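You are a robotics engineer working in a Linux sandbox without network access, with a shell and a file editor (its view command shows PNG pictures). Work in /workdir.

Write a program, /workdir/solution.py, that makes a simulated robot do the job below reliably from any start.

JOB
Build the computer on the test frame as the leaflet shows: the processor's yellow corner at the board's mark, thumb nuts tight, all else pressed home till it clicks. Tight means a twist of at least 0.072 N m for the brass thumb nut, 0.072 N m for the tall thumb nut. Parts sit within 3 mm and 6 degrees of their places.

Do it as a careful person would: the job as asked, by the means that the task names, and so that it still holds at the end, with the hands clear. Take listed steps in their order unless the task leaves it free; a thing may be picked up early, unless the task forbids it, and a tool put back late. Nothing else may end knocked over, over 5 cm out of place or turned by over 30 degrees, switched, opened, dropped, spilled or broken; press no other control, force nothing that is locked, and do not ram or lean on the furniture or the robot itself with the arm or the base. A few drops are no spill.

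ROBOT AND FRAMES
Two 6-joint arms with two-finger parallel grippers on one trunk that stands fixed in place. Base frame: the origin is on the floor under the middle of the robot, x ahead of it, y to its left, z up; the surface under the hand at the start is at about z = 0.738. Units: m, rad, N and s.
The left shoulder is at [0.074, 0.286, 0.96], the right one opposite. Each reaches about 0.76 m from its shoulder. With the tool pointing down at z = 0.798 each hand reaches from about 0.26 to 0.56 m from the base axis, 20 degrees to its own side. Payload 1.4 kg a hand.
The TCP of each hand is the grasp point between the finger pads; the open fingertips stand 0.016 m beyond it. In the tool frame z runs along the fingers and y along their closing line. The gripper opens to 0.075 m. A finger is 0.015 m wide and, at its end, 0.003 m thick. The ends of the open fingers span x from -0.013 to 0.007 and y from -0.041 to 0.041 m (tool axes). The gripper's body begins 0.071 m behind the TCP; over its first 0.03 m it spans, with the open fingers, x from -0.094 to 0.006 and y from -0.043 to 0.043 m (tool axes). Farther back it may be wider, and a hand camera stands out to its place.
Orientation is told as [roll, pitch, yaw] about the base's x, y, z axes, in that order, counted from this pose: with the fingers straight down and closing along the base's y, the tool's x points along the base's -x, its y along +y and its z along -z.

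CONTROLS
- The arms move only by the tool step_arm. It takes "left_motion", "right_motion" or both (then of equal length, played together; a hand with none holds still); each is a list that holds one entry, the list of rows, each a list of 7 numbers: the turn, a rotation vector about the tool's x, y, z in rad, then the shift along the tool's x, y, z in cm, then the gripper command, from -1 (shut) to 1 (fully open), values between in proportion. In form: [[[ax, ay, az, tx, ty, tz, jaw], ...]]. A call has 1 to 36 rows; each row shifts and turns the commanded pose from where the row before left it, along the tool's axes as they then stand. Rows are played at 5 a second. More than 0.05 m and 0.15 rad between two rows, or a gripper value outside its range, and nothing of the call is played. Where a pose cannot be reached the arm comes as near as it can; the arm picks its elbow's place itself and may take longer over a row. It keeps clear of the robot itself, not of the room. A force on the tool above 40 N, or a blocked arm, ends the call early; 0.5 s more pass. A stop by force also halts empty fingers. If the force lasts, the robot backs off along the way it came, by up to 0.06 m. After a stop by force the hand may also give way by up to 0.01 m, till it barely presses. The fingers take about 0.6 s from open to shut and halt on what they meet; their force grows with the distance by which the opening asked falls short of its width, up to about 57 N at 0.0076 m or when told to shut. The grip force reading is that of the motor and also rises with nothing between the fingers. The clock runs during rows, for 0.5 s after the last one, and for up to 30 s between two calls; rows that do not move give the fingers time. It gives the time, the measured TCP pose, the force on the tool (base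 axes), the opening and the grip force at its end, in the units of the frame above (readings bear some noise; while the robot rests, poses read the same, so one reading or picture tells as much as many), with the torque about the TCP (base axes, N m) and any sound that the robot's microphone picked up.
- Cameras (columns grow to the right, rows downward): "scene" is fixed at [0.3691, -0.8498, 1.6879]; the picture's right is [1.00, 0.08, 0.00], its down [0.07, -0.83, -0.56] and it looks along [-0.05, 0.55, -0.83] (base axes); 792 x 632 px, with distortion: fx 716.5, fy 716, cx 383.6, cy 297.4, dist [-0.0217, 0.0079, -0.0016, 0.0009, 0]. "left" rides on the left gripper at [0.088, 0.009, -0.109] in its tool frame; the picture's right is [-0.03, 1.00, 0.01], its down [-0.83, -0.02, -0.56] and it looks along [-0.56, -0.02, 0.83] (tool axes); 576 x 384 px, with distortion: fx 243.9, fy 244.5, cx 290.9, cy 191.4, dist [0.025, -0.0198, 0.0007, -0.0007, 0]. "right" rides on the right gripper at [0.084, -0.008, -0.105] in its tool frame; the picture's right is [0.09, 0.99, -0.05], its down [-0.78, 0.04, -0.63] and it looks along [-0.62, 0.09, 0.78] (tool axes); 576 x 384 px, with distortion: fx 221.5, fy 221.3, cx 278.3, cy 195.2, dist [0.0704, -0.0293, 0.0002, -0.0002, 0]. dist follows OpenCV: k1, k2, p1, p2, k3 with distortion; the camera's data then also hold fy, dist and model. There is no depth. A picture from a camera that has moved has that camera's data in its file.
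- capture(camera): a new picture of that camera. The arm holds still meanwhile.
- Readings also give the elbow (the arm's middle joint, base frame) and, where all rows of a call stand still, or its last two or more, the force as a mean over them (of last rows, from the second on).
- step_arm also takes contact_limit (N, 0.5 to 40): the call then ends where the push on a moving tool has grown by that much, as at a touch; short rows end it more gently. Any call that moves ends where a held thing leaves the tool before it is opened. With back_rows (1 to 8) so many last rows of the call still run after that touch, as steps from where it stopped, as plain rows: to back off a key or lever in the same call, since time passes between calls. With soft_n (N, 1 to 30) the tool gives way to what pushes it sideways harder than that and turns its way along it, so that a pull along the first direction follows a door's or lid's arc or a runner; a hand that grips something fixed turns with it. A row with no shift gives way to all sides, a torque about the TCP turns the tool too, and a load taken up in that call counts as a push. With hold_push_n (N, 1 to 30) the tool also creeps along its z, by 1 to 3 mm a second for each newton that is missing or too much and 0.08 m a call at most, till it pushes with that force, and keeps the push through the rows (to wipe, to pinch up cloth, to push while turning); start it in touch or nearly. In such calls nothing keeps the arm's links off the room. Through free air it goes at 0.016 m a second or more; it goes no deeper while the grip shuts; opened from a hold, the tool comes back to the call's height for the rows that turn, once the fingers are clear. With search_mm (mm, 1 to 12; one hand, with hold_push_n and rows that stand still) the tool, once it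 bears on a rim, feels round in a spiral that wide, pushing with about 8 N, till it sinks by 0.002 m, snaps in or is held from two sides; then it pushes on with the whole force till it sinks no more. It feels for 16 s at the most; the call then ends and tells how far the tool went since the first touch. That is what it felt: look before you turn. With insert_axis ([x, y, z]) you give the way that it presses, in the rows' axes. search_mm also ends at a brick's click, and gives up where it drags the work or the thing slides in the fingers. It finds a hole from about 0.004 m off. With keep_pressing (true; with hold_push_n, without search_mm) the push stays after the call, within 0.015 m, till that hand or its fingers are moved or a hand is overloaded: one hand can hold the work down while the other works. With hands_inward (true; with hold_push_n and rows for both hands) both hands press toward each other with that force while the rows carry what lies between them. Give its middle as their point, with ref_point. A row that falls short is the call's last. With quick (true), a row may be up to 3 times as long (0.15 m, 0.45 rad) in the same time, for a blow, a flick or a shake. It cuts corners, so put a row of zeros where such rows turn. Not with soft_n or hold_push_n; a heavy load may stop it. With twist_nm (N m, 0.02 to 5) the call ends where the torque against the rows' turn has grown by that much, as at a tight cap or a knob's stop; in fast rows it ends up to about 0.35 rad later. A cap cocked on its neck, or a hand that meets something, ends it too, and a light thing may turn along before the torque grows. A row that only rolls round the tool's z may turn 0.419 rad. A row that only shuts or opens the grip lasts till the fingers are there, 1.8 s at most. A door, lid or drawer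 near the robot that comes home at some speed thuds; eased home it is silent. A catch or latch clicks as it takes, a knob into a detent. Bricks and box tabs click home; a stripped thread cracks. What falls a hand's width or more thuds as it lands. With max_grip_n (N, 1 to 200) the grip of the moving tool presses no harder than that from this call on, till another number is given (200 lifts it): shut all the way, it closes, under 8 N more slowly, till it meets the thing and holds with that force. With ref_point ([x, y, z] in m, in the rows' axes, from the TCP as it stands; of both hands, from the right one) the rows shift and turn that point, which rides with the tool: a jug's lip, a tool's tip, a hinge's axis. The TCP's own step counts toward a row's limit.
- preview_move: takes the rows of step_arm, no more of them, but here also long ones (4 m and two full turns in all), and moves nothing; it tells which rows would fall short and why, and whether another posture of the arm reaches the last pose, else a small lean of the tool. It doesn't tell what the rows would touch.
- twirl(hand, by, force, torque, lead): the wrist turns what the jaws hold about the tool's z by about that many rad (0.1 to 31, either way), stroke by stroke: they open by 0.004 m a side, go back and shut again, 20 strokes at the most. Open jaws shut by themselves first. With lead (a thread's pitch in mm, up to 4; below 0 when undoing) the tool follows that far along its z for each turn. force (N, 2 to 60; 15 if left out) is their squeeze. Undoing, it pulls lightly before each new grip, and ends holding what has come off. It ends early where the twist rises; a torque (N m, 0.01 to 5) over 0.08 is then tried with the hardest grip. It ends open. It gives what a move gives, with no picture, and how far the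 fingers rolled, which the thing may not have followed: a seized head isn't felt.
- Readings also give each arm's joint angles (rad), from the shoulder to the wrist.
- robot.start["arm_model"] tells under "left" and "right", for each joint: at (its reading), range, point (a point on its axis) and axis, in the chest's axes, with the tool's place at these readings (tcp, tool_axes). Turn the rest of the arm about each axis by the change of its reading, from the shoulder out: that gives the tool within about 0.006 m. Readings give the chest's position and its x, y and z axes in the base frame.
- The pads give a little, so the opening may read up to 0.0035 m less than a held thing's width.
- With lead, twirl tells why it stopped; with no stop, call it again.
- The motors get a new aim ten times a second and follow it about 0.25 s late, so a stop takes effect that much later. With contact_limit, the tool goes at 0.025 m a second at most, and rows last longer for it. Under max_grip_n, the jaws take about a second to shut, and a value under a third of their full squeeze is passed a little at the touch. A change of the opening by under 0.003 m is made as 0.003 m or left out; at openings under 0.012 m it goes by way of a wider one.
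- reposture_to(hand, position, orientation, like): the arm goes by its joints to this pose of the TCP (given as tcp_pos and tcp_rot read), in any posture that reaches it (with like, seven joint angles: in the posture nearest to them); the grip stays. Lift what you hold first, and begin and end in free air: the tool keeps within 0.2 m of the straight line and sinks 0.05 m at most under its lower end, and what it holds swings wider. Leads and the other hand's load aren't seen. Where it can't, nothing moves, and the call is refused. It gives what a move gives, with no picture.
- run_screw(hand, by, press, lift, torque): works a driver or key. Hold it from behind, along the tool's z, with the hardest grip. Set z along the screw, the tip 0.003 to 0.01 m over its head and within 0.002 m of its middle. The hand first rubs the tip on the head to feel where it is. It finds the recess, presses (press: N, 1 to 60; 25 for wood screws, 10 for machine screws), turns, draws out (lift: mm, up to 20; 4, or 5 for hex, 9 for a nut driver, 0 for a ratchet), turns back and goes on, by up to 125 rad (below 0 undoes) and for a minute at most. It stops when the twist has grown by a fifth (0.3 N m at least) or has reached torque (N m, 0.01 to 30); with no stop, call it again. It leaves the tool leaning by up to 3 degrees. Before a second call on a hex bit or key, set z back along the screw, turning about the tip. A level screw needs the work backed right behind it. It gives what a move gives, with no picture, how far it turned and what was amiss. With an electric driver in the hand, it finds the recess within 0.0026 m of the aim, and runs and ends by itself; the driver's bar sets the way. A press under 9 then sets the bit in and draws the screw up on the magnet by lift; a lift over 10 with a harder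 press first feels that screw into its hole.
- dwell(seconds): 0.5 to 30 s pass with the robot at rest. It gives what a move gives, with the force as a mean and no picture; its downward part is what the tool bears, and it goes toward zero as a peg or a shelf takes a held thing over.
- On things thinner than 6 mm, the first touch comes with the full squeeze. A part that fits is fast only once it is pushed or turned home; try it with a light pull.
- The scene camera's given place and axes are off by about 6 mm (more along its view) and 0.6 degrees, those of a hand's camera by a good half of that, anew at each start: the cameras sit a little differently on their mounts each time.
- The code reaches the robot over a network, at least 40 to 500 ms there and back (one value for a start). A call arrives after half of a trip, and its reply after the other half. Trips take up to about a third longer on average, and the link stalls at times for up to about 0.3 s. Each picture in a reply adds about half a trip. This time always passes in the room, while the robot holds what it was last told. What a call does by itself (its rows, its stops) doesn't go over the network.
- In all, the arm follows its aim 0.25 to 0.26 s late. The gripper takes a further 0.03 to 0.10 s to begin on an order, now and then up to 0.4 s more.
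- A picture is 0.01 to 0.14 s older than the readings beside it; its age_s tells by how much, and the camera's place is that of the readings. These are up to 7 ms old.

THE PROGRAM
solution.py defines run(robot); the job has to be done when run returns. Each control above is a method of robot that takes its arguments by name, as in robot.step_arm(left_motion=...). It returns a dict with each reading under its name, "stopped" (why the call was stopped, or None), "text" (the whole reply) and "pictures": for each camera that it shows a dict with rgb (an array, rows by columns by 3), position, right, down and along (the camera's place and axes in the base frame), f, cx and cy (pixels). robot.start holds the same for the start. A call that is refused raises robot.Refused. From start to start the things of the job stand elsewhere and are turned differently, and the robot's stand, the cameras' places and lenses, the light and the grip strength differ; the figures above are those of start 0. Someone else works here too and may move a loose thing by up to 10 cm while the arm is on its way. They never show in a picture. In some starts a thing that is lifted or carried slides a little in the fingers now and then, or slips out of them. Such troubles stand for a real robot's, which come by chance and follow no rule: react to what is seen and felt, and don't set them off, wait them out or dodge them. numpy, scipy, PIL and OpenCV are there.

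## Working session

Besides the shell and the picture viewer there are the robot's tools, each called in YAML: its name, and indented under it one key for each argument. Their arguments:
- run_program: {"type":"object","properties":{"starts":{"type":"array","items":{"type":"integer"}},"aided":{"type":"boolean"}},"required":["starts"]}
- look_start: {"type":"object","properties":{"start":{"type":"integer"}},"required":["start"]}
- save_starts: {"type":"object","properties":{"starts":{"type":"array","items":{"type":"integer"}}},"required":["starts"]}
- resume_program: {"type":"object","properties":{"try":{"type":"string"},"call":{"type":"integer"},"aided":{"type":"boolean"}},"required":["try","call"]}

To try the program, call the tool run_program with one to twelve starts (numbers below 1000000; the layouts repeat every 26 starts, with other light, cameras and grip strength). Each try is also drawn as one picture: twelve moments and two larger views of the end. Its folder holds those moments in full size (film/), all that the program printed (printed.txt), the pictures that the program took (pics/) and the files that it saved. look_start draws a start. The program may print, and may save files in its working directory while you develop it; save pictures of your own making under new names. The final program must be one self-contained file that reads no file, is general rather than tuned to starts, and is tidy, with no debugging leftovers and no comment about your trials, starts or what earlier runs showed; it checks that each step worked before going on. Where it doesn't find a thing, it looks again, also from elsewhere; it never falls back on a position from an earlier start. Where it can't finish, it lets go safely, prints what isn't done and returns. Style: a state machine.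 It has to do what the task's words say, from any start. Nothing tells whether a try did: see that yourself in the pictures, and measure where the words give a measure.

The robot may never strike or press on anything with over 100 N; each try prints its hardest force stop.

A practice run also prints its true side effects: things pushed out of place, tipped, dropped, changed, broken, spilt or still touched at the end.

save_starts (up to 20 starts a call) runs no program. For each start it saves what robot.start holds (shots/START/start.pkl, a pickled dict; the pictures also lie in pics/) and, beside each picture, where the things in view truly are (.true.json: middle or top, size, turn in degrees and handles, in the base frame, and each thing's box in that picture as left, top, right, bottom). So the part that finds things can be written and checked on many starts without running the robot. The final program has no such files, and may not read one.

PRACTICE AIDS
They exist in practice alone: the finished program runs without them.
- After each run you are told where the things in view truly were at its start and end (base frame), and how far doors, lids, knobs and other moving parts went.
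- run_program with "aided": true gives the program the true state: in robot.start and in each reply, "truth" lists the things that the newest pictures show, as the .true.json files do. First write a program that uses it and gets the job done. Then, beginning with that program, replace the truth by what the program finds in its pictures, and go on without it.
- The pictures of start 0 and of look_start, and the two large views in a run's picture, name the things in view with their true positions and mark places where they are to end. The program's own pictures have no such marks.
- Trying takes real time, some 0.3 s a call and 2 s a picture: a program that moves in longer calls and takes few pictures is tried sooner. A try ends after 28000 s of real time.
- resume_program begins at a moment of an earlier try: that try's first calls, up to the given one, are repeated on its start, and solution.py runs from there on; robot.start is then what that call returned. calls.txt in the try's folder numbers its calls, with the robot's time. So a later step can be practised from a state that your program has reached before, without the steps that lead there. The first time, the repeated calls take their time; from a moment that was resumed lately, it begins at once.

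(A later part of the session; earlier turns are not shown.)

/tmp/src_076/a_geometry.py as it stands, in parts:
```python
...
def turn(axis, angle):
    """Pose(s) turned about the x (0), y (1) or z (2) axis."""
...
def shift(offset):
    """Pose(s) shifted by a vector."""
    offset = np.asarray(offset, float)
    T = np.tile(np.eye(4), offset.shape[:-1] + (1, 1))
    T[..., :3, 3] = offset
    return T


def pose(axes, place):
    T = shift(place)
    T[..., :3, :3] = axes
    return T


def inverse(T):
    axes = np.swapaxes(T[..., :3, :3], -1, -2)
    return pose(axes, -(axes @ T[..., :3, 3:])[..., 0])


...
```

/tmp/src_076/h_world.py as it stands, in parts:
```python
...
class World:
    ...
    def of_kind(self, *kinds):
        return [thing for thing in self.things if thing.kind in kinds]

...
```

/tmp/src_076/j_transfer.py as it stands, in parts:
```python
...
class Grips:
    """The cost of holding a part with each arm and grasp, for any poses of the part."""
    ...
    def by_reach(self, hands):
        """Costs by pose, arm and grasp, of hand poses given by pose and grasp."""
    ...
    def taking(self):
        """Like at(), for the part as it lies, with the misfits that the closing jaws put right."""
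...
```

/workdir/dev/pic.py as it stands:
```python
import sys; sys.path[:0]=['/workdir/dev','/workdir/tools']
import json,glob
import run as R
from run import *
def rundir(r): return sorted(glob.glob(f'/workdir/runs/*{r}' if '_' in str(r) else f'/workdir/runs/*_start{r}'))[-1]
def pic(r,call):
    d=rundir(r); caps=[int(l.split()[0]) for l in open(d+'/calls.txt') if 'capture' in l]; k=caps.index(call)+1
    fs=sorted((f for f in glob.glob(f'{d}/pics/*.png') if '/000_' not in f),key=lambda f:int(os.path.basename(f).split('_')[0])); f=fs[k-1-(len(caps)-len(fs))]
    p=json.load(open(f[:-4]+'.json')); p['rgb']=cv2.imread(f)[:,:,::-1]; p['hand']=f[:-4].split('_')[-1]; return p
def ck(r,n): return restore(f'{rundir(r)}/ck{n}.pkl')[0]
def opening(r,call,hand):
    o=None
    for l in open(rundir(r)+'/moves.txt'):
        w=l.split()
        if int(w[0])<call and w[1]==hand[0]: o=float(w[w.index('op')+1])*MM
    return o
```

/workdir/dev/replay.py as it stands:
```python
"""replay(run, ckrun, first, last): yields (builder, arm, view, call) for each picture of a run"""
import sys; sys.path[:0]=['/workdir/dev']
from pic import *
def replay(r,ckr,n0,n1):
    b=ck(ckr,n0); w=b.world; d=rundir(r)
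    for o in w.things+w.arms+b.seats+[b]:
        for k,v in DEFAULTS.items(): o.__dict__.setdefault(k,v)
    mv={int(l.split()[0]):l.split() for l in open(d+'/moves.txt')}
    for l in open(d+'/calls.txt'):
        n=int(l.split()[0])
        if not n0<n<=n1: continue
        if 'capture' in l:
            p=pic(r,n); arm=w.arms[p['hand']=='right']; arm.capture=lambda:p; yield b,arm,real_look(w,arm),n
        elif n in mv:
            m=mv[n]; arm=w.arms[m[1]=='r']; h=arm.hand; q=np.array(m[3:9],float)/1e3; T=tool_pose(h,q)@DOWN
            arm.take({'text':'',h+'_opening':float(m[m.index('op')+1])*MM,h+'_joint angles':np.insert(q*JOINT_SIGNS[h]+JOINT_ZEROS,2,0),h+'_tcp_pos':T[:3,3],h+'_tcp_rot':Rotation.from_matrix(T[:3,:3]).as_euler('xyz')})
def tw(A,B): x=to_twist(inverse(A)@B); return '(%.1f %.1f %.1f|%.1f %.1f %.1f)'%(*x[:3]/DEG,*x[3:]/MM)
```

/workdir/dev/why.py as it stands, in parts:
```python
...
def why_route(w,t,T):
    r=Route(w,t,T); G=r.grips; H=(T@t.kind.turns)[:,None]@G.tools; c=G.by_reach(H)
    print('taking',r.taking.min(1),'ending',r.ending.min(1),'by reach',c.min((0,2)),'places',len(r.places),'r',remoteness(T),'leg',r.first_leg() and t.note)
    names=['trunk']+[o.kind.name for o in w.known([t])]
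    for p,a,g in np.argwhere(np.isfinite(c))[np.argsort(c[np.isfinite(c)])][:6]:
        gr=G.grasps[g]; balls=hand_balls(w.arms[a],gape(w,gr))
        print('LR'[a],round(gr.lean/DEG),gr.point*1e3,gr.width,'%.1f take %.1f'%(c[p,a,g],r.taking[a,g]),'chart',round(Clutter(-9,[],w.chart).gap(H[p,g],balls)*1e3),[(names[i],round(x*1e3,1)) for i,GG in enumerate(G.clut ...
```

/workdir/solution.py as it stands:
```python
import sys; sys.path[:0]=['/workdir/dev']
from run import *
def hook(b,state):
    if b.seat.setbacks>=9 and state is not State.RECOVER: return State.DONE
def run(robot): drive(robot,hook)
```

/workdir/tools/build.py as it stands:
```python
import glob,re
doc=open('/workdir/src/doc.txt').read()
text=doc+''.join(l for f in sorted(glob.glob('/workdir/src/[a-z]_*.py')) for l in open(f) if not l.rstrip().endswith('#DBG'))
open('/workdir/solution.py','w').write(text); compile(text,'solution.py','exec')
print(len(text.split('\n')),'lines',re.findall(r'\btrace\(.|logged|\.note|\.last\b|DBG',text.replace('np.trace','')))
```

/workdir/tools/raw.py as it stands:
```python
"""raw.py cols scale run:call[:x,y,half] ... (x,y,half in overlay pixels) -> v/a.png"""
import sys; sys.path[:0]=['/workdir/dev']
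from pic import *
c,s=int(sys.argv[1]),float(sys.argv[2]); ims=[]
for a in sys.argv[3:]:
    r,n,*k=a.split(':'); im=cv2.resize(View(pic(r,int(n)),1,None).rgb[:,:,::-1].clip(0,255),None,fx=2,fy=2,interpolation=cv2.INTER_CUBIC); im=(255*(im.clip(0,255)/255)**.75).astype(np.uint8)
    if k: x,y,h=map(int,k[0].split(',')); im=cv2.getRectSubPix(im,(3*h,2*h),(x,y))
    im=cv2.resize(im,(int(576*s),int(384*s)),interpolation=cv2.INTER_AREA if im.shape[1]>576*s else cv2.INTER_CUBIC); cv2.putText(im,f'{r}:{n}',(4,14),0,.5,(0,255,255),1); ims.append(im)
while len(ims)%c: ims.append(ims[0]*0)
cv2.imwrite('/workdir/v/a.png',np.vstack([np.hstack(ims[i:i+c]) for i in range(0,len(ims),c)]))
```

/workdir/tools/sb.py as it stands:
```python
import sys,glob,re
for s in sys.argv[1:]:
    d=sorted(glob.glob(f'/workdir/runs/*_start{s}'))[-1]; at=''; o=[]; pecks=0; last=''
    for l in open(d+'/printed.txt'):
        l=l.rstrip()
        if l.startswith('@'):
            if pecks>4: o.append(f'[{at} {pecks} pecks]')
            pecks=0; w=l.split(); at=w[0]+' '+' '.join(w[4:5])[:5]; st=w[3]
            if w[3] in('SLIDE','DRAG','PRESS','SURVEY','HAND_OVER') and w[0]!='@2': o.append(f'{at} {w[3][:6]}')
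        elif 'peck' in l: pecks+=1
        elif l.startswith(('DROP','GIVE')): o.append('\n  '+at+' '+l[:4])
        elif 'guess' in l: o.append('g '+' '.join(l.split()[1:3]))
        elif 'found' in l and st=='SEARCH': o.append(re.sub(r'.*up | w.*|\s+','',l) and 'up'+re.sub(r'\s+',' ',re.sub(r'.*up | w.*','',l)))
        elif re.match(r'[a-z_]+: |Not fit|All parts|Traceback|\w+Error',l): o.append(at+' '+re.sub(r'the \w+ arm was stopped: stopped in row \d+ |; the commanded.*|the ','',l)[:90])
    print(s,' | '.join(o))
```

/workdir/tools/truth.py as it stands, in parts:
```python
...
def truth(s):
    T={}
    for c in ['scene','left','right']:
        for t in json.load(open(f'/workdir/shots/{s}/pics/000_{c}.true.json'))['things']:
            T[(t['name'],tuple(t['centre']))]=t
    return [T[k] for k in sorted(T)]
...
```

View /workdir/runs/076_start551/film.png

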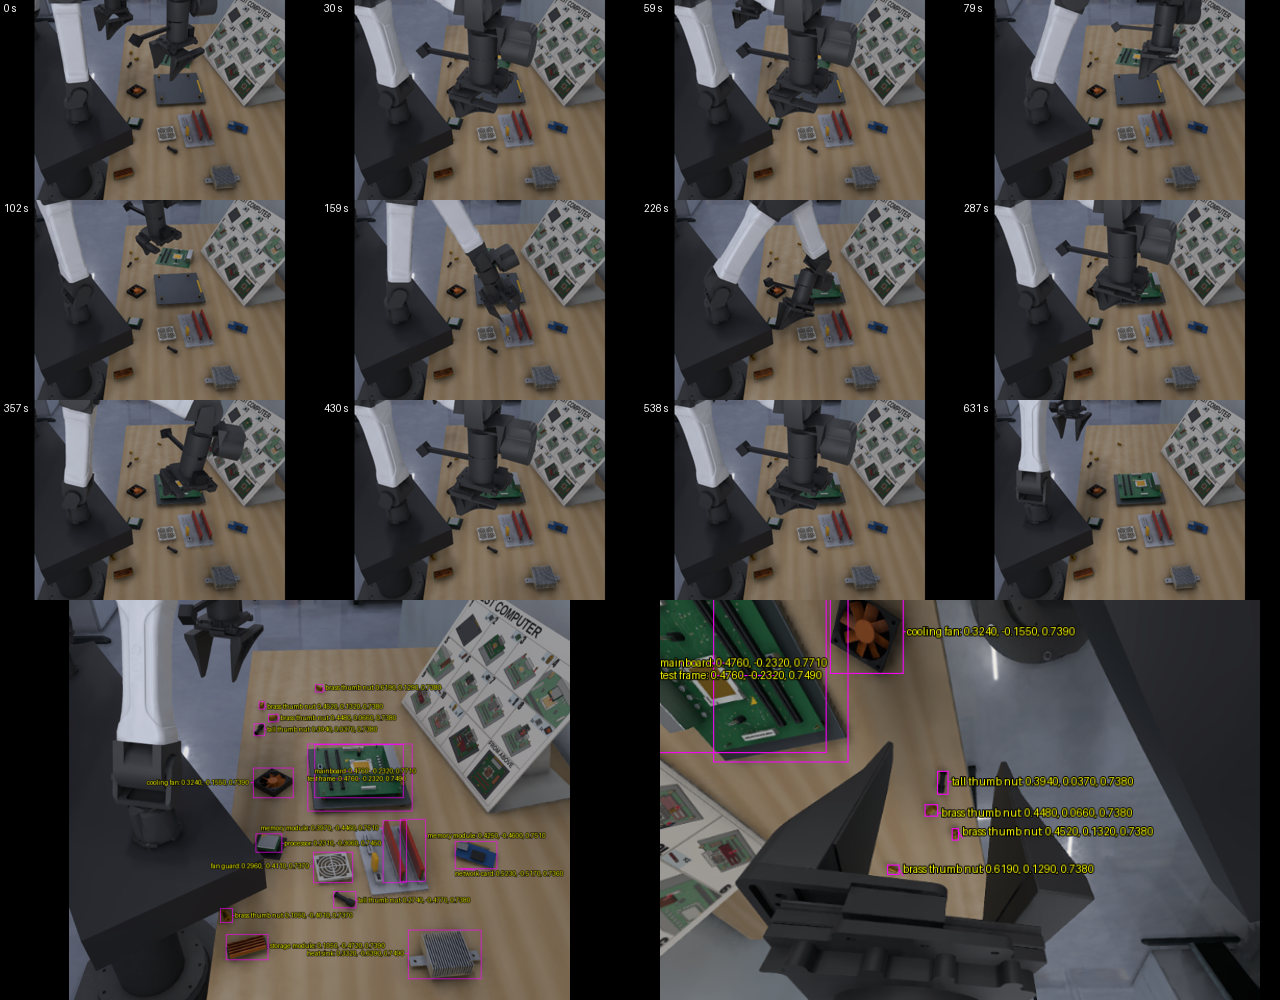

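```bash
cd /workdir && python - <<'E'
import json
last=None
for l in open('runs/076_start551/truth.txt'):
    n,j=l.split(' ',1); t=[x for x in json.loads(j) if x[0].startswith('brass') and x[1][1]<-.2]
    if t!=last: print(n,t); last=t
E
cat src/i_motion.py
```

```text
1 [['brass thumb nut', [0.19, -0.366, 0.738], 71.0, 90]]
97 [['brass thumb nut', [0.106, -0.401, 0.738], -3.0, 90]]
99 [['brass thumb nut', [0.105, -0.401, 0.737], -3.0, 90]]


# ---------------------------------------------------------------------------------------------
# Keeping clear of things, travelling, and choosing from where to look
# ---------------------------------------------------------------------------------------------

TRUNK_BLOCKS = np.array([[(-0.1, -0.455, 0.795), (0.186, 0.455, 0.854)], [(-0.1, -0.08, 0.77), (0.18, 0.08, 1.3)],
                         *[(place - (0.06, 0.06, 0.1), place + (0.06, 0.06, 0.04)) for place in SHOULDER.values()]])
FINGER_ROWS = [(14.7, -5.8, 5.3, 1.3, 1.3), (11, -7.5, 5.3, 1.5, 1.5), (5, -10.6, 5.2, 1.9, 1.9), (-1, -15.3, 5, 2.4, 2.4),
               (-8, -20.6, 4.4, 3.3, 3), (-16, -28.5, 3.8, 4.6, 3.8), (-26, -41, 2, 7.8, 5.7), (-39, -57, 0, 12, 8)]
HAND_BLOCKS = np.array([[[-50, -42, -43], [8, 42, 16]], [[-98, -48, -210], [8, 48, -43]], [[8, -25, -140], [110, 25, -92]]]) * MM


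def hand_balls(arm, opening):
    """Middles and radii of balls that cover a hand, in the tool's axes."""
    balls = [(x, side * (opening / MM / 2 + y), z, radius) for z, x0, x1, y, radius in FINGER_ROWS
             for x in np.linspace(x0, x1, 5) for side in (-1, 1)]
    balls += [(x, y, z, 15) for x in (-84, -58, -33, -8) for y in (-32, 0, 32) for z in (-60, -88) if y or z < -70]
    balls += [(-44, 0, z, 40) for z in (-120, -155, -190)]
    camera = arm.mount.T[:3, 3] / MM + (6, 0, -8)
    balls += [(*camera, 20), (*(camera - (30, 0, 5)), 12), (*(camera - (60, 0, 10)), 12)]
    return np.array(balls) * MM


def forearm(arm, T):
    """The pose of an arm's forearm when its hand is at T, and a block that covers it."""
    return link_poses(arm.hand, arm.angles(T))[2], np.array([[[-0.07, -0.08, -0.05], [0.32, 0.08, 0.13]]])


def part_balls(shape):
    """Points all over the underside and the top of a part's bounding box."""
    counts = np.ceil((shape.high - shape.low) / 0.02).astype(int) + 1
    axes = [np.linspace(*span) for span in zip(shape.low, shape.high, counts)]
    return np.array([(*point, 0) for point in itertools.product(*axes)])


class Clutter:
    """The table, what else its chart shows, and sets of blocks, each set with its pose."""

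    def __init__(self, level, groups, chart=None):
        self.level, self.groups, self.chart = level, groups, chart

    @classmethod
    def around(cls, world, arm=None, but=()):
        """All that is in the way of an arm; given none, the other hand is left out."""
        groups = [(np.eye(4), TRUNK_BLOCKS)]
        groups += [(thing.T, thing.shape.blocks) for thing in world.known(but) if thing.parent is not arm]
        if arm:
            other = world.other(arm)
            groups += [(other.T, HAND_BLOCKS + [[-0.02], [0.02]]), forearm(other, other.T)]
        return cls(world.level, groups, world.chart)

    def gap(self, poses, balls, enough=0.03):
        """For each pose, the least distance of balls that ride on it from the clutter."""
        middles = apply(poses, balls[:, :3])
        radii = np.broadcast_to(balls[:, 3], middles.shape[:-1])
        gaps = np.minimum(middles[..., 2] - self.level - radii, enough)
        if self.chart:
            gaps = np.minimum(gaps, self.chart.to_strange[self.chart.cells(middles)] - radii)
        for T, blocks in self.groups:
            local = (middles - T[:3, 3]) @ T[:3, :3]
            near = np.maximum(blocks[:, 0].min(0) - local, local - blocks[:, 1].max(0)).max(-1) - radii < gaps
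            points, least = local[near], np.inf
            for low, high in blocks if len(points) else ():
                outside = np.maximum(low - points, points - high)
                least = np.minimum(least, norm(np.maximum(outside, 0)) + np.minimum(outside.max(-1), 0))
            gaps[near] = np.minimum(gaps[near], least - radii[near])
        return gaps.min(-1)


def load_balls(world, arm):
    balls, held = hand_balls(arm, arm.opening), world.held_by(arm)
    if held:
        points = part_balls(held.shape)
        balls = np.vstack([balls, np.c_[apply(held.pose.T, points[:, :3]), points[:, 3]]])
    return balls


def inward(arm, T):
    return unit((SHOULDER[arm.hand] - T[..., :3, 3]) * (1, 1, 0))


def remoteness(T):
    """How far pose(s) lie from the nearer shoulder, seen from above."""
    return np.min([norm(T[..., :2, 3] - place[:2]) for place in SHOULDER.values()], 0)


def lifted(arm, T, height):
    """T raised to a height, and drawn toward the shoulder as far as the arm's reach makes necessary."""
    rise = max(height - T[2, 3], 0)
    for share, back in itertools.product((1, 0.6, 0.3), (0, 0.02, 0.04, 0.07, -0.03)):
        above = shift(share * rise * UP + back * inward(arm, T)) @ T
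        if abs(back) <= 0.6 * share * rise and arm.room(above) > 0.015:
            return above
    return arm.nearest(raised(T, rise))


def refresh(world, arm):
    """The commanded pose creeps a little with every move of either hand, and so is renewed now and then."""
    calls = sum(one.calls for one in world.arms)
    if calls > arm.synced + (60 if world.held_by(arm) else 25):
        with contextlib.suppress(arm.robot.Refused):
            arm.resync()
            arm.synced = calls


def travel(world, arm, goal):
    """Take the hand to a pose by the lowest way that is clear."""
    refresh(world, arm)
    clutter, balls, start = Clutter.around(world, arm), load_balls(world, arm), arm.T
    ends = clutter.gap(np.array([start, goal]), balls)
    best, best_spare, best_gap, bulge = None, -np.inf, -np.inf, np.clip(2 - abs(np.linspace(-2, 2, 25)), 0, 1)[:, None]
    for tuck, height in itertools.product((0, 0.07, -0.07, 0.14), world.level + np.array([0, 0.1, 0.14, 0.19, 0.25, 0.32])):
        up, over = lifted(arm, start, height), lifted(arm, goal, height)
        across = arm.pose_at(np.linspace(arm.angles(up), arm.angles(over), 25))
        across = arm.nearest(shift(tuck * bulge * inward(arm, across)) @ across)
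        length = norm(np.diff(apply(across, balls[:, :3]), axis=0)).sum(0).max()
        gap = clutter.gap(across, balls).min()
        spare = gap - min(0.025, ends.min() - 0.004 + 0.1 * length)
        if spare > best_spare + 0.001:
            best, best_spare, best_gap = [up, *across[3:-1:3], over] if tuck else [up, over], spare, gap
        if spare >= 0:
            break
    if best_gap < min(0.003, ends.min() - 0.012):
        raise Setback(f"no clear way for the {arm.hand} hand")
    *way, over = best
    eased = arm.pose_at(arm.angles(over) + np.clip(arm.angles(way[-1]) - arm.angles(over), -0.03, 0.03))
    arm.follow([*straight(start, way[0], 0.025), *way, eased, *straight(over, goal, 0.025), goal])


def park(world, arm):
    """Take a hand out of the way, to its own side."""
    outward = np.sign(SHOULDER[arm.hand][1])
    rest = shift(SHOULDER[arm.hand]) @ turn(2, outward) @ shift((0.22, 0, 0.03)) @ DOWN
    if norm(arm.T[:3, 3] - rest[:3, 3]) > 0.03:
        travel(world, arm, rest)


def make_way(world, arm, goal):
    """Park the other arm if it is anywhere near this one's way to a pose."""
    def shadow(one, angles):
        *_, wrist, _, _, tool = link_poses(one.hand, angles)
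        return np.linspace(SHOULDER[one.hand][:2], np.array([wrist, tool])[..., :2, 3], 8).reshape(-1, 2)

    other = world.other(arm)
    if norm(shadow(arm, np.linspace(arm.q, arm.angles(goal), 8))[:, None] - shadow(other, other.q)).min() < 0.27:
        park(world, other)


def go(world, arm, goal):
    make_way(world, arm, goal)
    travel(world, arm, goal)


def hidden(world, thing, eyes):
    """For each of some places, the share of a thing's corners that other things or the hand that holds it hide."""
    bodies = [(one.shape, one.T) for one in world.known([thing]) if norm(one.middle - thing.middle) < 0.1 + one.shape.radius]
    bodies.append((SHOULDER_BAR, np.eye(4)))
    if isinstance(thing.parent, Arm):
        bodies.append((Shape(finger_solids(thing.parent.opening) + palm_solids(thing.parent.opening)), thing.parent.T))
    corners = apply(raised(thing.T, 0.002), np.array(list(itertools.product(*zip(thing.shape.low, thing.shape.high)))))
    return np.array([np.mean(np.max([shape.cast(apply(inverse(T), eye[None])[0], (corners - eye) @ T[:3, :3])[0]
                                     for shape, T in bodies], 0) > 1.02) for eye in eyes])


def vantage(world, arm, point, distance, preference, thing=None):
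    """The cost of the best pose from which a hand's camera has a point, or a thing there, in view; and that pose.

    preference gives the cost of each direction of view."""
    leans = turn(1, -np.arange(-30, 61, 15) * DEG)[:, None] @ turn(0, np.array([0, -0.4, 0.4]))
    hands = (yaws(24)[:, None] @ leans.reshape(-1, 4, 4) @ DOWN).reshape(-1, 4, 4)
    cameras = hands @ arm.mount.T
    directions = cameras[:, :3, :3] @ unit(np.array([0, -0.33, 1]))
    stretches = np.array([1, 1.2, 1.45, 1.75, 2.1])[:, None]
    poses = shift(point - cameras[:, :3, 3] - distance * stretches[..., None] * directions) @ hands
    angles = arm.angles(poses)
    way = abs(angles - arm.q) @ np.array([0.3, 0.1, 0.1, 0.1, 0.3, 0.1]) + sum(3 * np.exp(-3 * norm(angles - q) ** 2) for q in arm.balked)
    costs = np.where(arm.room(poses) > 0.1, preference(directions) + 2 * (stretches - 1) + way, np.inf).ravel()
    poses, order = poses.reshape(-1, 4, 4), np.argsort(costs)[:np.isfinite(costs).sum()]
    clutter, balls = Clutter.around(world, arm if thing and thing.parent is world.other(arm) else None), load_balls(world, arm)
    clear = (k for batch in np.array_split(order, len(order) // 50 + 1) for k in batch[clutter.gap(poses[batch], balls) > 0.022])
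    clear = list(itertools.islice(clear, 150 if thing else 1))
    if not clear:
        return np.inf, None
    costs = costs[clear] + (4 * hidden(world, thing, (poses[clear] @ arm.mount.T)[:, :3, 3]) if thing else 0)
    return costs.min(), poses[clear[costs.argmin()]]
```

```bash
cd /workdir && cat src/j_transfer.py
```

```text
# ---------------------------------------------------------------------------------------------
# Choosing hand and grasp, and where to set a part down when one grasp cannot do it all
# ---------------------------------------------------------------------------------------------

STAND_OFF, ARMS_LENGTH, LEG_COST = 0.035, 0.07, 2.5
ORIENTATIONS = pose(Rotation.from_quat(np.random.default_rng(0).normal(size=(1500, 4))).as_matrix(), np.zeros((1500, 3)))
SLIDES = np.array([shift(distance * way[:3, 0]) @ turn(2, angle * DEG) for distance in (0, 0.018, 0.034, 0.06, 0.09, 0.12, 0.16)
                   for way in yaws(12 if distance else 1) for angle in (0, -10, 10, -20, 20, -35, 35, -50, 50)])


def backed_off(poses, distance=STAND_OFF):
    """Where a hand comes from to take hold, and goes to after letting go: back along the fingers, and up."""
    return shift(distance * unit(UP - poses[..., :3, 2])) @ poses


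def gape(world, grasp, skew=0.0):
    """How far the jaws open to pass over a part that is skewed against them by some angle."""
    return min(round(grasp.width * world.size / np.cos(skew) + 0.022 * np.tan(skew) + 0.009, 3), FULL_OPENING)


class Leg:
    """What one hand does with a part. It takes the part turned some way round, with the hand off the grasp by a
    misfit. It brings the part to a station, to a meeting with the other hand's grasp, or some way round to its seat.
    With no grasp, it draws the part to a station from the pose `touch`."""

    def __init__(self, arm, grasp, turned=UPRIGHT, misfit=UPRIGHT):
        self.arm, self.grasp, self.turned, self.misfit = arm, grasp, turned, misfit
        self.station = self.meeting = self.taker = self.way = self.touch = None


class Grips:
    """The cost of holding a part with each arm and grasp, for any poses of the part."""

    def __init__(self, world, thing, grasps=None):
        self.world, self.thing, self.grasps = world, thing, grasps or thing.kind.grasps
        self.tools = np.array([grasp.tool(world.size) for grasp in self.grasps])
        if isinstance(thing.parent, Arm):
            self.tools[self.grasps.index(thing.grasp)] = inverse(thing.pose.T)
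        self.clutter = Clutter.around(world, but=[thing])
        self.clutter.level = np.clip(apply(thing.T, thing.shape.corners)[:, 2].min(), world.level - 0.003, world.level)
        own = np.array([[grasp.cost + thing.failures[arm.hand, grasp] for grasp in self.grasps] for arm in world.arms])
        self.own = self.by_clearance(self.tools[None], own[None], Clutter(-np.inf, [(np.eye(4), thing.shape.blocks)]))[0]

    def by_reach(self, hands):
        """Costs by pose, arm and grasp, of hand poses given by pose and grasp."""
        lean, slant = angle_from_up(-hands[..., :3, 2]), abs(hands[..., 2, 1])
        costs = np.stack([np.where((lean < 1.2) & (slant < 0.65), lean ** 2 + 4 * slant, np.inf)] * 2, 1) + self.own
        for a, arm in enumerate(self.world.arms):
            for height in (0, 0.025):
                p, g = np.nonzero(np.isfinite(costs[:, a]))
                room = arm.room(raised(hands[p, g], height))
                costs[p, a, g] += np.where(room > 0.03, 5 * np.maximum(0.25 - room, 0), np.inf)
        return costs

    def by_clearance(self, hands, costs, clutter, skew=0.0):
        """These costs, raised where the hand comes close to clutter."""
        costs, openings = costs.copy(), np.array([gape(self.world, grasp, skew) for grasp in self.grasps])
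        for (a, arm), opening in itertools.product(enumerate(self.world.arms), np.unique(openings)):
            balls = hand_balls(arm, opening)
            balls[:, 3] += 0.03 * np.maximum(-balls[:, 2], 0)
            pairs = np.argwhere(np.isfinite(costs[:, a]) & (openings == opening))
            for p, g in (batch.T for batch in np.array_split(pairs, len(pairs) // 1000 + 1)):
                gap = clutter.gap(hands[p, g], balls, 0.002)
                if clutter is self.clutter:
                    gap = np.minimum(gap, clutter.gap(backed_off(hands[p, g], 0.02), balls, 0.002))
                costs[p, a, g] += np.where(gap > -0.001, 400 * (0.002 - gap), np.inf)
        return costs

    def by_sight(self, hands, costs):
        """These costs, raised where something stands between a hand's camera and its fingertips."""
        costs = costs.copy()
        for a, arm in enumerate(self.world.arms):
            line = np.c_[np.linspace(arm.mount.T[:3, 3], END * MM * UP, 20)[2:-2], np.zeros(16)]
            p, g = np.nonzero(np.isfinite(costs[:, a]))
            costs[p, a, g] += np.minimum(250 * (0.005 - self.clutter.gap(hands[p, g], line, 0.005)), 1.5) * (1 + (self.thing.kind in NUTS))
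        return costs

    def at(self, T):
        """Costs by arm and grasp of holding the part in a pose, and the ways round that cost least."""
        hands = (T @ self.thing.kind.turns)[:, None] @ self.tools
        costs = self.by_sight(hands, self.by_clearance(hands, self.by_reach(hands), self.clutter))
        return costs.min(0), self.thing.kind.turns[costs.argmin(0)]

    def taking(self):
        """Like at(), for the part as it lies, with the misfits that the closing jaws put right."""
        hands = (self.thing.T @ self.thing.kind.turns)[:, None] @ self.tools
        bites = shift(np.array([grasp.bite for grasp in self.grasps]))
        pivots, wide = shift((hands @ bites)[..., :3, 3]), np.array([grasp.width > 0.025 for grasp in self.grasps])
        best, turned, misfits = np.full(self.own.shape, np.inf), *np.zeros((2, *self.own.shape, 4, 4))
        if isinstance(self.thing.parent, Arm):
            best[self.world.arms.index(self.thing.parent), self.grasps.index(self.thing.grasp)] = 0
            return best, turned + UPRIGHT, misfits + UPRIGHT
        for skew, side in itertools.product(np.arange(0, 36 if self.thing.parent is self.world.table else 1, 7) * DEG, (1, -1)):
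            skewed = pivots @ turn(2, side * skew) @ inverse(pivots) @ hands
            costs = self.by_reach(skewed) + 12 * skew + np.where(wide & (skew > 0.3), np.inf, 0)
            costs = self.by_clearance(skewed, np.where(costs < best, costs, np.inf), self.clutter, skew)
            better, way = costs.min(0) < best, costs.argmin(0)
            best[better], turned[better] = costs.min(0)[better], self.thing.kind.turns[way][better]
            misfits[better] = (inverse(hands) @ skewed)[way, np.arange(len(wide))][better]
        return best, turned, misfits


def free_spots(world, thing, shunned=()):
    """Places on the table with room for a part, spread out: the roomiest, then tighter ones that both arms reach.

    shunned: circles to keep out of."""
    spots = np.array(list(itertools.product(np.arange(0.2, 0.66, 0.02), np.arange(-0.6, 0.61, 0.02), [world.level + 0.01])))
    clutter, chart = Clutter.around(world, but=[thing]), world.chart
    clutter.level = -np.inf
    room = np.minimum(clutter.gap(shift(spots), np.zeros((1, 4)), 0.2), chart.to_edge[chart.cells(spots)])
    for middle, radius in shunned:
        room = np.minimum(room, norm(spots[:, :2] - middle[:2]) - radius)
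    stretch = np.max([norm(spots[:, :2] - place[:2]) for place in SHOULDER.values()], 0)
    roomy = np.minimum(room - thing.shape.radius, 0.06) - 0.02 * norm(spots[:, :2] - (0.36, 0))
    shared = np.minimum(room - 0.6 * thing.shape.radius, 0.03) - 0.1 * np.maximum(stretch - 0.52, 0) - (stretch > 0.63)
    chosen = []
    for merits, most in ((roomy, 16), (shared, 22)):
        for spot in spots[np.argsort(-merits)[:(merits > 0.012).sum()]]:
            if len(chosen) < most and all(norm(spot - other) > 0.03 + 0.15 * norm(spot[:2] - (0.36, 0)) for other in chosen):
                chosen.append(spot)
    return np.array(chosen).reshape(-1, 3)


def stations(world, thing, shunned=()):
    """Poses in which a part may be set down on the table."""
    shape, poses, beside = thing.shape, [], Clutter(-np.inf, Clutter.around(world, but=[thing]).groups, world.chart)
    for spot, rest in itertools.product(free_spots(world, thing, shunned), thing.kind.rests[list(thing.kind.stable)]):
        height = world.level - ((shape.corners - shape.middle) @ rest[2, :3]).min()
        ways = yaws(12)[:max(12 // len(thing.kind.turns), 1) if rest[2, 2] > 0.9 else 12]
        lying = shift((*spot[:2], height)) @ ways @ rest @ shift(-shape.middle)
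        poses += list(lying[beside.gap(lying, part_balls(shape)) > 0.009])
    return [T for T in poses if thing.parent is not world.table or astray(thing.T, T @ thing.kind.turns).min() > 0.3]


@functools.cache
def passing_costs(world, kind):
    """Costs, by the left hand's grasp and the right hand's, of passing a part from one to the other."""
    tools = np.array([grasp.tool(world.size) for grasp in kind.grasps])
    openings = np.array([gape(world, grasp) for grasp in kind.grasps])
    facing = tools[:, :3, 2] @ tools[:, :3, 2].T
    gaps = np.zeros_like(facing)
    for left, right in itertools.product(np.unique(openings), repeat=2):
        blocks, balls = np.vstack([Shape(finger_solids(left)).blocks, HAND_BLOCKS[1:]]), hand_balls(world.arms[1], right)
        balls[:, 3] += 0.15 * np.maximum(-balls[:, 2], 0)
        for g in np.flatnonzero(openings == left):
            others = (openings == right) & (facing[g] < 0.6)
            gaps[g, others] = Clutter(-np.inf, [(tools[g], blocks)]).gap(tools[others], balls, 0.012)
    return np.where(gaps > 0.003, LEG_COST + 150 * (0.012 - gaps) + (facing + 0.2) ** 2, np.inf)


def meeting(world, thing, tools):
    """A pose in the air, over the table if may be, in which the left and the right hand can hold a part from these poses."""
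    def clear(arm, hand, other_hand):
        way, balls = hand @ shift([(0, 0, 0), (0, 0, -ARMS_LENGTH)]), hand_balls(arm, 0.03)
        other_arm = Clutter(-np.inf, [forearm(world.other(arm), other_hand)])
        return clutter.gap(way, balls).min() > 0.025 and other_arm.gap(way, balls, 0.07).min() > 0.06

    places = [(x, y, world.level + z) for x in (0.3, 0.37, 0.44) for y in (-0.1, 0, 0.1) for z in (0.15, 0.2)]
    poses = (shift(places)[:, None] @ ORIENTATIONS @ shift(-thing.shape.middle)).reshape(-1, 4, 4)
    over_table, clutter = world.chart.to_edge[world.chart.cells(np.array(places))], Clutter.around(world, but=[thing])
    costs = np.repeat(15 * np.maximum(0.06 - over_table, 0), len(ORIENTATIONS))
    for arm, tool in zip(world.arms, tools):
        hands = poses @ tool
        room = np.minimum(arm.room(hands), arm.room(hands @ shift((0, 0, -ARMS_LENGTH))))
        costs += np.where(room > 0.15, 4 * np.maximum(0.5 - room, 0), np.inf) + (1 + (hands @ arm.mount.T)[:, 2, 2]) ** 2
    for k in np.argsort(costs)[:min(np.isfinite(costs).sum(), 40)]:
        left, right = poses[k] @ tools
        if clear(world.arms[0], left, right) and clear(world.arms[1], right, left):
            return poses[k], costs[k]
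    return None, np.inf


class Route:
    """The cheapest way to bring a part to a pose. Where circles are shunned, it first goes to a station outside them.

    A hold is an arm with a grasp, numbered arm by arm. The hold changes at stations on the table or from hand to
    hand; each such change is checked in full only once it is part of the cheapest way."""

    def __init__(self, world, thing, goal, shunned=()):
        self.world, self.thing, self.shunned, self.grips = world, thing, shunned, Grips(world, thing)
        self.taking, self.turned, self.misfits = self.grips.taking()
        self.ending, self.ways = self.grips.at(goal)
        steepness = np.array([max(abs(grasp.lean) - 0.7, 0) for grasp in self.grips.grasps])
        self.count, self.ending = len(steepness), 1.5 * self.ending + 20 * thing.kind.clicks * steepness ** 2
        room = np.array([arm.room(goal @ ways @ self.grips.tools) for arm, ways in zip(world.arms, self.ways)])
        self.ending += 35 * (thing.kind is MEMORY) * steepness + 150 * np.maximum(0.07 - room, 0)
        if isinstance(thing.parent, Arm) and thing.failures[thing.parent.hand, thing.grasp] >= 2:
            self.ending[self.taking == 0] += 4 * LEG_COST
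        roundabout = shunned or not (self.taking + self.ending).min() < self.taking.min() + self.ending.min() + LEG_COST
        self.places = stations(world, thing, shunned) if roundabout else []
        turns = thing.kind.turns[::len(thing.kind.turns) // 12 or 1]
        self.holding = np.array([self.grips.by_reach((T @ turns)[:, None] @ self.grips.tools).min(0).ravel() for T in self.places]
                                + [np.full(2 * self.count, np.inf)])
        self.toppling = np.array([T[2, 2] > 0.9 and thing.kind is STICK for T in self.places] + [False]) * thing.set_downs ** 2
        self.passing = np.full((2 * self.count, 2 * self.count), np.inf)
        if roundabout and thing.kind not in NUTS:
            costs = passing_costs(world, thing.kind) + (self.grips.own[0][:, None] + self.grips.own[1]) / 4
            costs += 3 * LEG_COST * (not thing.kind.handed)
            self.passing[:self.count, self.count:], self.passing[self.count:, :self.count] = costs, costs.T
            self.passing[np.tile([grasp.bite[2] > TIP * MM for grasp in self.grips.grasps], 2)] += 3 * LEG_COST
        self.station_ways, self.meetings = {}, {}

    def cheapest(self):
        """The holds of the cheapest way, each with the station at which it ends, if at any."""
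        onward, choices = self.ending.ravel(), []
        for legs_before in (3, 2, 1, 0):
            leaving = self.holding + onward
            options = self.holding + (leaving.min(1) + LEG_COST * (1 + self.toppling))[:, None]
            if legs_before or not self.shunned:
                options = np.vstack([options, self.passing + onward[:, None], self.ending.ravel()])
            onward = options.min(0)
            choices.insert(0, (options.argmin(0), leaving.argmin(1)))
        hold, way = (self.taking.ravel() + onward).argmin(), []
        self.cost = self.taking.ravel()[hold] + onward[hold]
        for chosen, leavers in choices if np.isfinite(self.cost) else ():
            station = chosen[hold] if chosen[hold] < len(self.holding) else None
            way.append((hold, station))
            hold = chosen[hold] - len(self.holding) if station is None else leavers[station]
            if hold == 2 * self.count:
                return way
        return way + [(hold, None)] if way else []

    def checked(self, way):
        """Whether all changes of hold on a way have been checked. If not, the first that was not is checked now."""
        for (hold, station), (after, _) in zip(way, way[1:] + [(None, None)]):
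            if station is not None and station not in self.station_ways:
                costs, ways = self.grips.at(self.places[station])
                self.holding[station], self.station_ways[station] = costs.ravel(), ways.reshape(-1, 4, 4)
                return False
            if station is None and after is not None and (hold, after) not in self.meetings:
                T, cost = meeting(self.world, self.thing, self.grips.tools[np.sort((hold, after)) % self.count])
                self.meetings[hold, after] = self.meetings[after, hold] = T
                self.passing[[hold, after], [after, hold]] += max(cost - 1.5, 0) / 2
                return False
        return True

    def first_leg(self):
        way = self.cheapest()
        while not self.checked(way):
            way = self.cheapest()
        if not way:
            return None
        (hold, station), grasps = way[0], self.grips.grasps
        a, g = divmod(hold, self.count)
        self.thing.note = '%.1f ' % self.cost + ''.join('LR'[k // self.count] + '%.0f' % (grasps[k % self.count].lean / DEG) + str((grasps[k % self.count].point * 1e3).round().astype(int).tolist()).replace(' ', '') + ('=' if s is None else '_') for k, s in way) + ('~%.0f' % (norm(to_twist(self.misfits[a, g])[:3]) / DEG)).replace('~0', '')  #DBG
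        leg = Leg(self.world.arms[a], grasps[g], self.turned[a, g], self.misfits[a, g])
        if station is not None:
            leg.station = self.places[station] @ self.station_ways[station][hold]
        elif len(way) > 1:
            leg.meeting, leg.taker = self.meetings[hold, way[1][0]], grasps[way[1][0] % self.count]
        else:
            leg.way = self.ways[a, g]
        return leg


def astray(home, T):
    """How far pose(s) of a thing are from where it first stood, as a share of what may remain at the end."""
    moved = to_twist(inverse(home) @ T)
    return np.maximum(norm(moved[..., :3]) / (30 * DEG), norm(moved[..., 3:]) / 0.05)


def clear_slides(world, thing, poses):
    """Whether a thing, with all that it carries, can slide to each of some poses; and the clutter that stays behind."""
    clutter, chart = Clutter.around(world, but=thing.load()), world.chart
    widest = max(thing.load(), key=lambda one: one.shape.radius)
    points = apply(inverse(thing.T) @ widest.T, part_balls(widest.shape)[:, :3])
    balls, beside = np.c_[points, np.zeros(len(points))], Clutter(-np.inf, clutter.groups, chart)
    least = min(0.012, beside.gap(thing.T, balls) - 0.001)
    inside = chart.to_edge[chart.cells(poses[:, :3, 3])] >= min(widest.shape.radius, chart.to_edge[chart.cells(thing.T[:3, 3])])
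    return np.array([ok and beside.gap(straight(thing.T, T, 0.02), balls).min() > least for ok, T in zip(inside, poses)]), clutter


def sliding(world, thing, riders=(), leeway=0.75):
    """The leg that slides a thing to where parts that ride on it, each given with its pose, are best within reach.
    None if it stands well enough."""
    home = thing.T if thing.home is None else min(thing.home @ thing.lookalikes, key=lambda T: -np.trace(inverse(T) @ thing.T))
    poses = np.array([thing.T, *home @ SLIDES])
    far = astray(home, poses)
    costs = np.where(far < leeway, far + 1.5 * (far > 0.75), np.inf)
    for rider, T in riders:
        grips, allowed = Grips(world, rider), np.flatnonzero(np.isfinite(costs))
        hands = (T @ rider.kind.turns[::len(rider.kind.turns) // 12 or 1])[:, None] @ grips.tools
        cramped = grips.by_clearance(hands, np.zeros((len(hands), *grips.own.shape)), grips.clutter)
        for some in (allowed[first:first + 25] for first in range(0, len(allowed), 25)):
            reach = grips.by_reach(((poses[some] @ inverse(thing.T))[:, None, None] @ hands).reshape(-1, *hands.shape[1:]))
            costs[some] += 2 * (reach.reshape(len(some), -1) + np.minimum(cramped.ravel(), 6)).min(1)
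        costs += 40 * np.maximum(remoteness(poses @ inverse(thing.T) @ T) - 0.54, 0) * (rider.kind in NUTS)
    order = np.argsort(costs)[:min((costs < costs[0] - 1).sum(), 250)]
    if not len(order):
        return None
    grips, (clear, clutter) = Grips(world, thing), clear_slides(world, thing, poses[order])
    taking, hands = grips.at(thing.T)[0], poses[order, None] @ grips.tools
    totals = grips.by_clearance(hands, grips.by_reach(hands) + taking + np.where(clear, 2 * costs[order], np.inf)[:, None, None], clutter)
    if not np.isfinite(totals.min()):
        return None
    k, a, g = np.unravel_index(totals.argmin(), totals.shape)
    leg = Leg(world.arms[a], grips.grasps[g])
    leg.station = poses[order[k]]
    trace('slide', 'LR'[a], grips.grasps[g].lean / DEG, grips.grasps[g].width * 1e3, to_twist(inverse(thing.T) @ leg.station)[2:5] * (57, 1e3, 1e3), costs[0], costs[order[k]], taking[a, g])  #DBG
    return leg


def dragging(world, thing):
    """The leg in which shut fingertips, set behind a part or a ledge of it, draw it nearer. None if there is none."""
    arm = min(world.arms, key=lambda arm: norm(thing.middle - SHOULDER[arm.hand]))
    back, grips, balls = inward(arm, shift(thing.middle)), Grips(world, thing), hand_balls(arm, 0)
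    leans = turn(1, -np.array([40, 50, 56]) * DEG)[:, None] @ turn(2, np.array([-90, 90]) * DEG)
    tips = (turn(2, np.arctan2(-back[1], -back[0])) @ leans @ DOWN @ shift(-END * MM * UP)).reshape(-1, 4, 4)
    behind, heights = np.arange(-0.01, min(thing.shape.radius, 0.04) + 0.025, 0.003), world.level + np.arange(0.001, 0.04, 0.0015)
    part, best, best_merit = Clutter(world.level, [(thing.T, thing.shape.blocks)]), None, -np.inf
    for way in turn(2, np.arange(-75, 76, 15) * DEG)[:, :3, :3] @ back:
        moves = shift(np.outer((0.025, 0.05, 0.075), way))
        clear = clear_slides(world, thing, moves @ thing.T)[0]
        if not clear.any():
            continue
        move = moves[clear][-1]
        gain = 40 * move[:3, 3] @ back - 0.3 * min(grips.at(move @ thing.T)[0].min(), 7)
        for tip in tips:
            hands = shift((thing.middle * (1, 1, 0) - np.outer(behind, way))[:, None] + np.outer(heights, UP)) @ tip
            hands = hands[np.arange(len(behind)), (part.gap(hands, balls, 0.001) > 0).argmax(1)]
            ledges = np.maximum.accumulate(hands[:, 2, 3]) - hands[:, 2, 3]
            passage = shift(np.outer((0, 0.5, 1), move[:3, 3]))[:, None] @ raised(hands, 0.002)
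            usable = (arm.room(passage).min(0) > 0.02) & (grips.clutter.gap(passage, balls).min(0) > 0.002)
            merits = np.where(usable, gain + 500 * np.minimum(ledges, 0.008) - 20 * behind + tip[2, 2] ** 2, -np.inf)
            if merits.max() > best_merit:
                best, best_merit = Leg(arm, None), merits.max()
                best.station, best.touch = move @ thing.T, hands[merits.argmax()]
                best.note = move[:2, 3] * 1e3, behind[merits.argmax()] * 1e3, ledges[merits.argmax()] * 1e3, angle_from_up(-tip[:3, 2]) / DEG, arm.room(best.touch) * 1e3  #DBG
    trace('drag', *best.note if best else ())  #DBG
    return best
```

```bash
cd /workdir && rm -f v/a.png && python tools/raw.py 3 0.5 551:97 551:99 551:101 551:104 551:106 551:108 551:110 551:112 551:114 551:116 551:118; ls runs/076_start551/pics | grep png | sed -n 44,70p
```

```text
106_right.png
108_right.png
113_right.png
117_right.png
119_right.png
122_right.png
125_right.png
128_right.png
130_right.png
132_right.png
135_right.png
137_right.png
140_right.png
142_right.png
144_right.png
149_left.png
151_left.png
153_left.png
156_left.png
158_left.png
160_left.png
162_left.png
164_left.png
167_left.png
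169_left.png
171_left.png
173_left.pngTraceback (most recent call last):
  File "/workdir/tools/raw.py", line 6, in <module>
    r,n,*k=a.split(':'); im=cv2.resize(View(pic(r,int(n)),1,None).rgb[:,:,::-1].clip(0,255),None,fx=2,fy=2,interpolation=cv2.INTER_CUBIC); im=(255*(im.clip(0,255)/255)**.75).astype(np.uint8)
                                            ~~~^^^^^^^^^^
  File "/workdir/dev/pic.py", line 7, in pic
    d=rundir(r); caps=[int(l.split()[0]) for l in open(d+'/calls.txt') if 'capture' in l]; k=caps.index(call)+1
                                                                                             ~~~~~~~~~~^^^^^^
ValueError: 101 is not in list
```

```bash
cd /workdir && grep capture runs/076_start551/calls.txt | awk '$1>94 && $1<150 {printf "%s ",$1}'; cat > /tmp/t.py <<'E'
import sys; sys.path[:0]=['/workdir/dev']
from why import *
b=ck('551',95); w=b.world
t=min(w.of_kind(BRASS_NUT),key=lambda t:t.T[1,3] if t.parent else 9)
print(t.T[:3,3],w.level)
why_route(w,t,b.seats[1].T)
T0=t.pose.T.copy()
for xy in [(0.105,-0.401),(0.14,-0.401),(0.105,-0.44),(0.14,-0.3),(0.16,-0.35)]:
  for yaw in (0,45,90,135):
    t.pose.T=T0.copy(); d=np.r_[np.array(xy)-t.T[:2,3],0]
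    t.pose.T=inverse(w.table.T)@shift(d)@shift(t.T[:3,3])@turn(2,yaw*DEG)@shift(-t.T[:3,3])@t.T
    G=Grips(w,t); print(xy,yaw,G.taking()[0].min(1), 'reach',G.by_reach((t.T@t.kind.turns)[:,None]@G.tools).min((0,2)))
E
python /tmp/t.py
```

```text
95 97 99 102 104 106 108 110 112 114 116 118 122 124 126 128 130 132 134 136 138 140 142 144 146 148 [ 0.1914 -0.3565  0.7374] 0.7315719738808389
taking [   inf 1.7793] ending [0.8608 0.0001] by reach [0.5739 0.0001] places 286 r 0.4215716293247987 leg 6.9 R0[0,0,10]_R-45[0,0,14]=
R 0 [ 0.   0.  14.5] 0.0128 0.0 take inf chart 30 []
R 0 [ 0.   0.  14.5] 0.0128 0.0 take inf chart 30 []
R 0 [ 0.   0.  14.5] 0.0128 0.0 take inf chart 30 []
R 0 [ 0.   0.  14.5] 0.0128 0.0 take inf chart 30 []
R 0 [ 0.   0.  14.5] 0.0128 0.0 take inf chart 30 []
R 0 [ 0.   0.  14.5] 0.0128 0.0 take inf chart 30 []
(0.105, -0.401) 0 [inf inf] reach [   inf 0.2151]
(0.105, -0.401) 45 [inf inf] reach [   inf 0.2066]
(0.105, -0.401) 90 [inf inf] reach [3.8656 0.2151]
(0.105, -0.401) 135 [inf inf] reach [3.4698 0.3317]
(0.14, -0.401) 0 [inf inf] reach [   inf 0.2066]
(0.14, -0.401) 45 [inf inf] reach [   inf 0.2066]
(0.14, -0.401) 90 [inf inf] reach [   inf 0.2066]
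(0.14, -0.401) 135 [inf inf] reach [3.4441 0.22  ]
(0.105, -0.44) 0 [inf inf] reach [   inf 0.2066]
(0.105, -0.44) 45 [inf inf] reach [   inf 0.2066]
(0.105, -0.44) 90 [inf inf] reach [   inf 0.2066]
(0.105, -0.44) 135 [inf inf] reach [   inf 0.2355]
(0.14, -0.3) 0 [inf inf] reach [1.1512 0.3931]
(0.14, -0.3) 45 [inf inf] reach [0.8667 0.2776]
(0.14, -0.3) 90 [inf inf] reach [1.2376 0.2387]
(0.14, -0.3) 135 [inf inf] reach [1.2376 0.2387]
(0.16, -0.35) 0 [inf inf] reach [3.509  0.2776]
(0.16, -0.35) 45 [inf inf] reach [3.5648 0.2151]
(0.16, -0.35) 90 [inf inf] reach [2.144  0.2066]
(0.16, -0.35) 135 [inf inf] reach [1.7182 0.2151]
```

```bash
cd /workdir && python tools/sb.py 547 549 552 554 556 557 561 562 563 567 569 | sed -E 's/\[@[0-9]+ [a-z]+ [5-9] pecks\] \| //g; s/@[0-9]+ (proce|fan) PRESS \| //g; s/@[0-9]+ brass tighten: \((left|right) hand\): held thing left tool \| //g'
```

```text
547 @1076 heat plan: heat sink is not where it was thought to be | g 0.70 0.69 | up[-0. -0. 1.] | @1554 fan take: fan guard lies otherwise than was thought | @1649 slott SLIDE | @1694 memor HAND_O | @1720 memor HAND_O | @1720 memor hand_over: no clear way for right hand | @1735 memor HAND_O | @1759 memor HAND_O | @1803 memor take: memory module lies otherwise than was thought | @1920 netwo HAND_O | @1960 netwo All parts are fitted.
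549 @1557 memor HAND_O | @1604 memor PRESS | @1659 memor HAND_O | @1759 boot HAND_O | @1843 netwo HAND_O | @1886 netwo All parts are fitted.
552 @1479 memor PRESS | @1622 netwo HAND_O | @1660 netwo All parts are fitted.
554 @647 mainb SLIDE | @729 brass check: brass thumb nut does not sit on its seat | g 0.92 0.91 | up[1. 0. 0.] | @950 proce take: (right hand): held thing left tool | g 1.08 1.07 | up[-0. 0. 1.] | @1614 slott SLIDE | @1791 netwo HAND_O | @1832 slott SLIDE | @1858 slott All parts are fitted.
556 [@114 brass 28 pecks] | @1465 memor HAND_O | @1490 memor HAND_O | @1539 slott SLIDE | @1579 memor HAND_O | @1601 memor HAND_O | @1675 netwo take: jaws stopped at 0.0 mm on network card | g 1.67 1.67 | up[1. 0.1 0. ] | @1721 netwo HAND_O | @1745 netwo insert: network card does not go into its seat | [@1745 netwo 28 pecks] | @1945 netwo All parts are fitted.
557 @72 mainb take: (left hand): held thing left tool | g 1.34 1.34 | up[-0. 0. 1.] | @353 brass check: brass thumb nut does not sit on its seat | g 1.03 1.02 | up[ 1. -0. 0.] | @1749 netwo HAND_O | @1749 netwo hand_over: (left hand): held thing left tool | g 1.43 1.43 | up[ 1. 0.1 -0. ] | @1776 netwo HAND_O | @1818 netwo All parts are fitted.
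561 [@312 brass 22 pecks] | @992 heat take: heat sink is not where it was | g 0.77 0.75 | up[ 0. -0. 1.] | [@1240 tall 10 pecks] | @1563 boot set_down: boot stick did not stay where it was set down | g 1.64 1.61 | up[-0. -1. 0.] | @1592 slott SLIDE | @1636 memor HAND_O | @1677 memor PRESS | @1723 memor HAND_O | @1787 boot HAND_O | @1808 boot HAND_O | @1890 netwo HAND_O | @1932 netwo All parts are fitted.
562 @901 stora insert: (right hand): held thing left tool | g 0.63 0.61 | up[0. 0. 1.] | @953 heat take: (right hand): held thing left tool | g 0.93 0.93 | up[-0. 0. 1.] | @1457 slott SLIDE | @1588 boot insert: (left hand): force on tool passed its limit at 40 N (readings are from after stop) | @1637 netwo HAND_O | @1679 netwo All parts are fitted.
563 @409 brass tighten: jaws missed brass thumb nut | @623 mainb SLIDE | @1420 memor HAND_O | @1503 memor PRESS | @1647 netwo HAND_O | @1689 netwo All parts are fitted.
567 [@163 brass 15 pecks] | @495 brass insert: (left hand): held thing left tool | g 1.12 1.09 | up[ 1. -0. 0.] | [@851 proce 10 pecks] | @1294 fan set_down: (right hand): held thing left tool | g 1.09 1.04 | up[ 0. -0.1 1. ] | @1441 slott SLIDE | @1480 memor HAND_O | @1500 memor HAND_O | @1611 netwo HAND_O | @1646 netwo All parts are fitted.
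569 [@1442 memor 21 pecks] | @1557 memor PRESS | @1607 memor HAND_O | @1728 netwo HAND_O | @1770 netwo All parts are fitted.
```

```bash
cd /workdir && python tools/build.py && python -m py_compile solution.py && wc solution.py && grep -n "DBG\|trace(" solution.py | head; head -50 solution.py
```

```text
3401 lines []
  3400  21042 174370 solution.py
728:    astray = np.sqrt(np.trace(middle[3:, 3:]) + np.trace(middle[:3, :3]) * shape.radius ** 2 / 3)
2003:    home = thing.T if thing.home is None else min(thing.home @ thing.lookalikes, key=lambda T: -np.trace(inverse(T) @ thing.T))
2093:    doubts = np.array([np.trace(world.belief.covariance(world.seen_from(s.view, world.belief.certain(s.rest)).J)[3:, 3:])
"""Builds the computer on the test frame, in the leaflet's order.

The hands' cameras find the parts by their colours and fit models to their edges. One filter keeps the poses of
the parts together with the errors of the arms and cameras, so every picture improves both. For each part a planner
chooses hand and grasp, with a set-down or a hand-over where one grasp cannot do it all. The part is guided into
its seat by sight, and counts as fitted only when it has clicked, is seen to lie flush or, if it is a nut, bears
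the twist. The state machine that runs all this is the class Builder at the end.
"""

import collections
import contextlib
import copy
import enum
import functools
import itertools

import cv2
import numpy as np
from scipy.spatial.transform import Rotation

# ---------------------------------------------------------------------------------------------
# Poses
# ---------------------------------------------------------------------------------------------

MM = 1e-3
DEG = np.pi / 180
UP = np.array([0.0, 0.0, 1.0])


def turn(axis, angle):
    """Pose(s) turned about the x (0), y (1) or z (2) axis."""
    angle = np.asarray(angle, float)
    T = np.tile(np.eye(4), angle.shape + (1, 1))
    i, j = (axis + 1) % 3, (axis + 2) % 3
    T[..., i, i] = T[..., j, j] = np.cos(angle)
    T[..., j, i] = np.sin(angle)
    T[..., i, j] = -T[..., j, i]
    return T


def shift(offset):
    """Pose(s) shifted by a vector."""
    offset = np.asarray(offset, float)
    T = np.tile(np.eye(4), offset.shape[:-1] + (1, 1))
    T[..., :3, 3] = offset
    return T


def pose(axes, place):
    T = shift(place)
```

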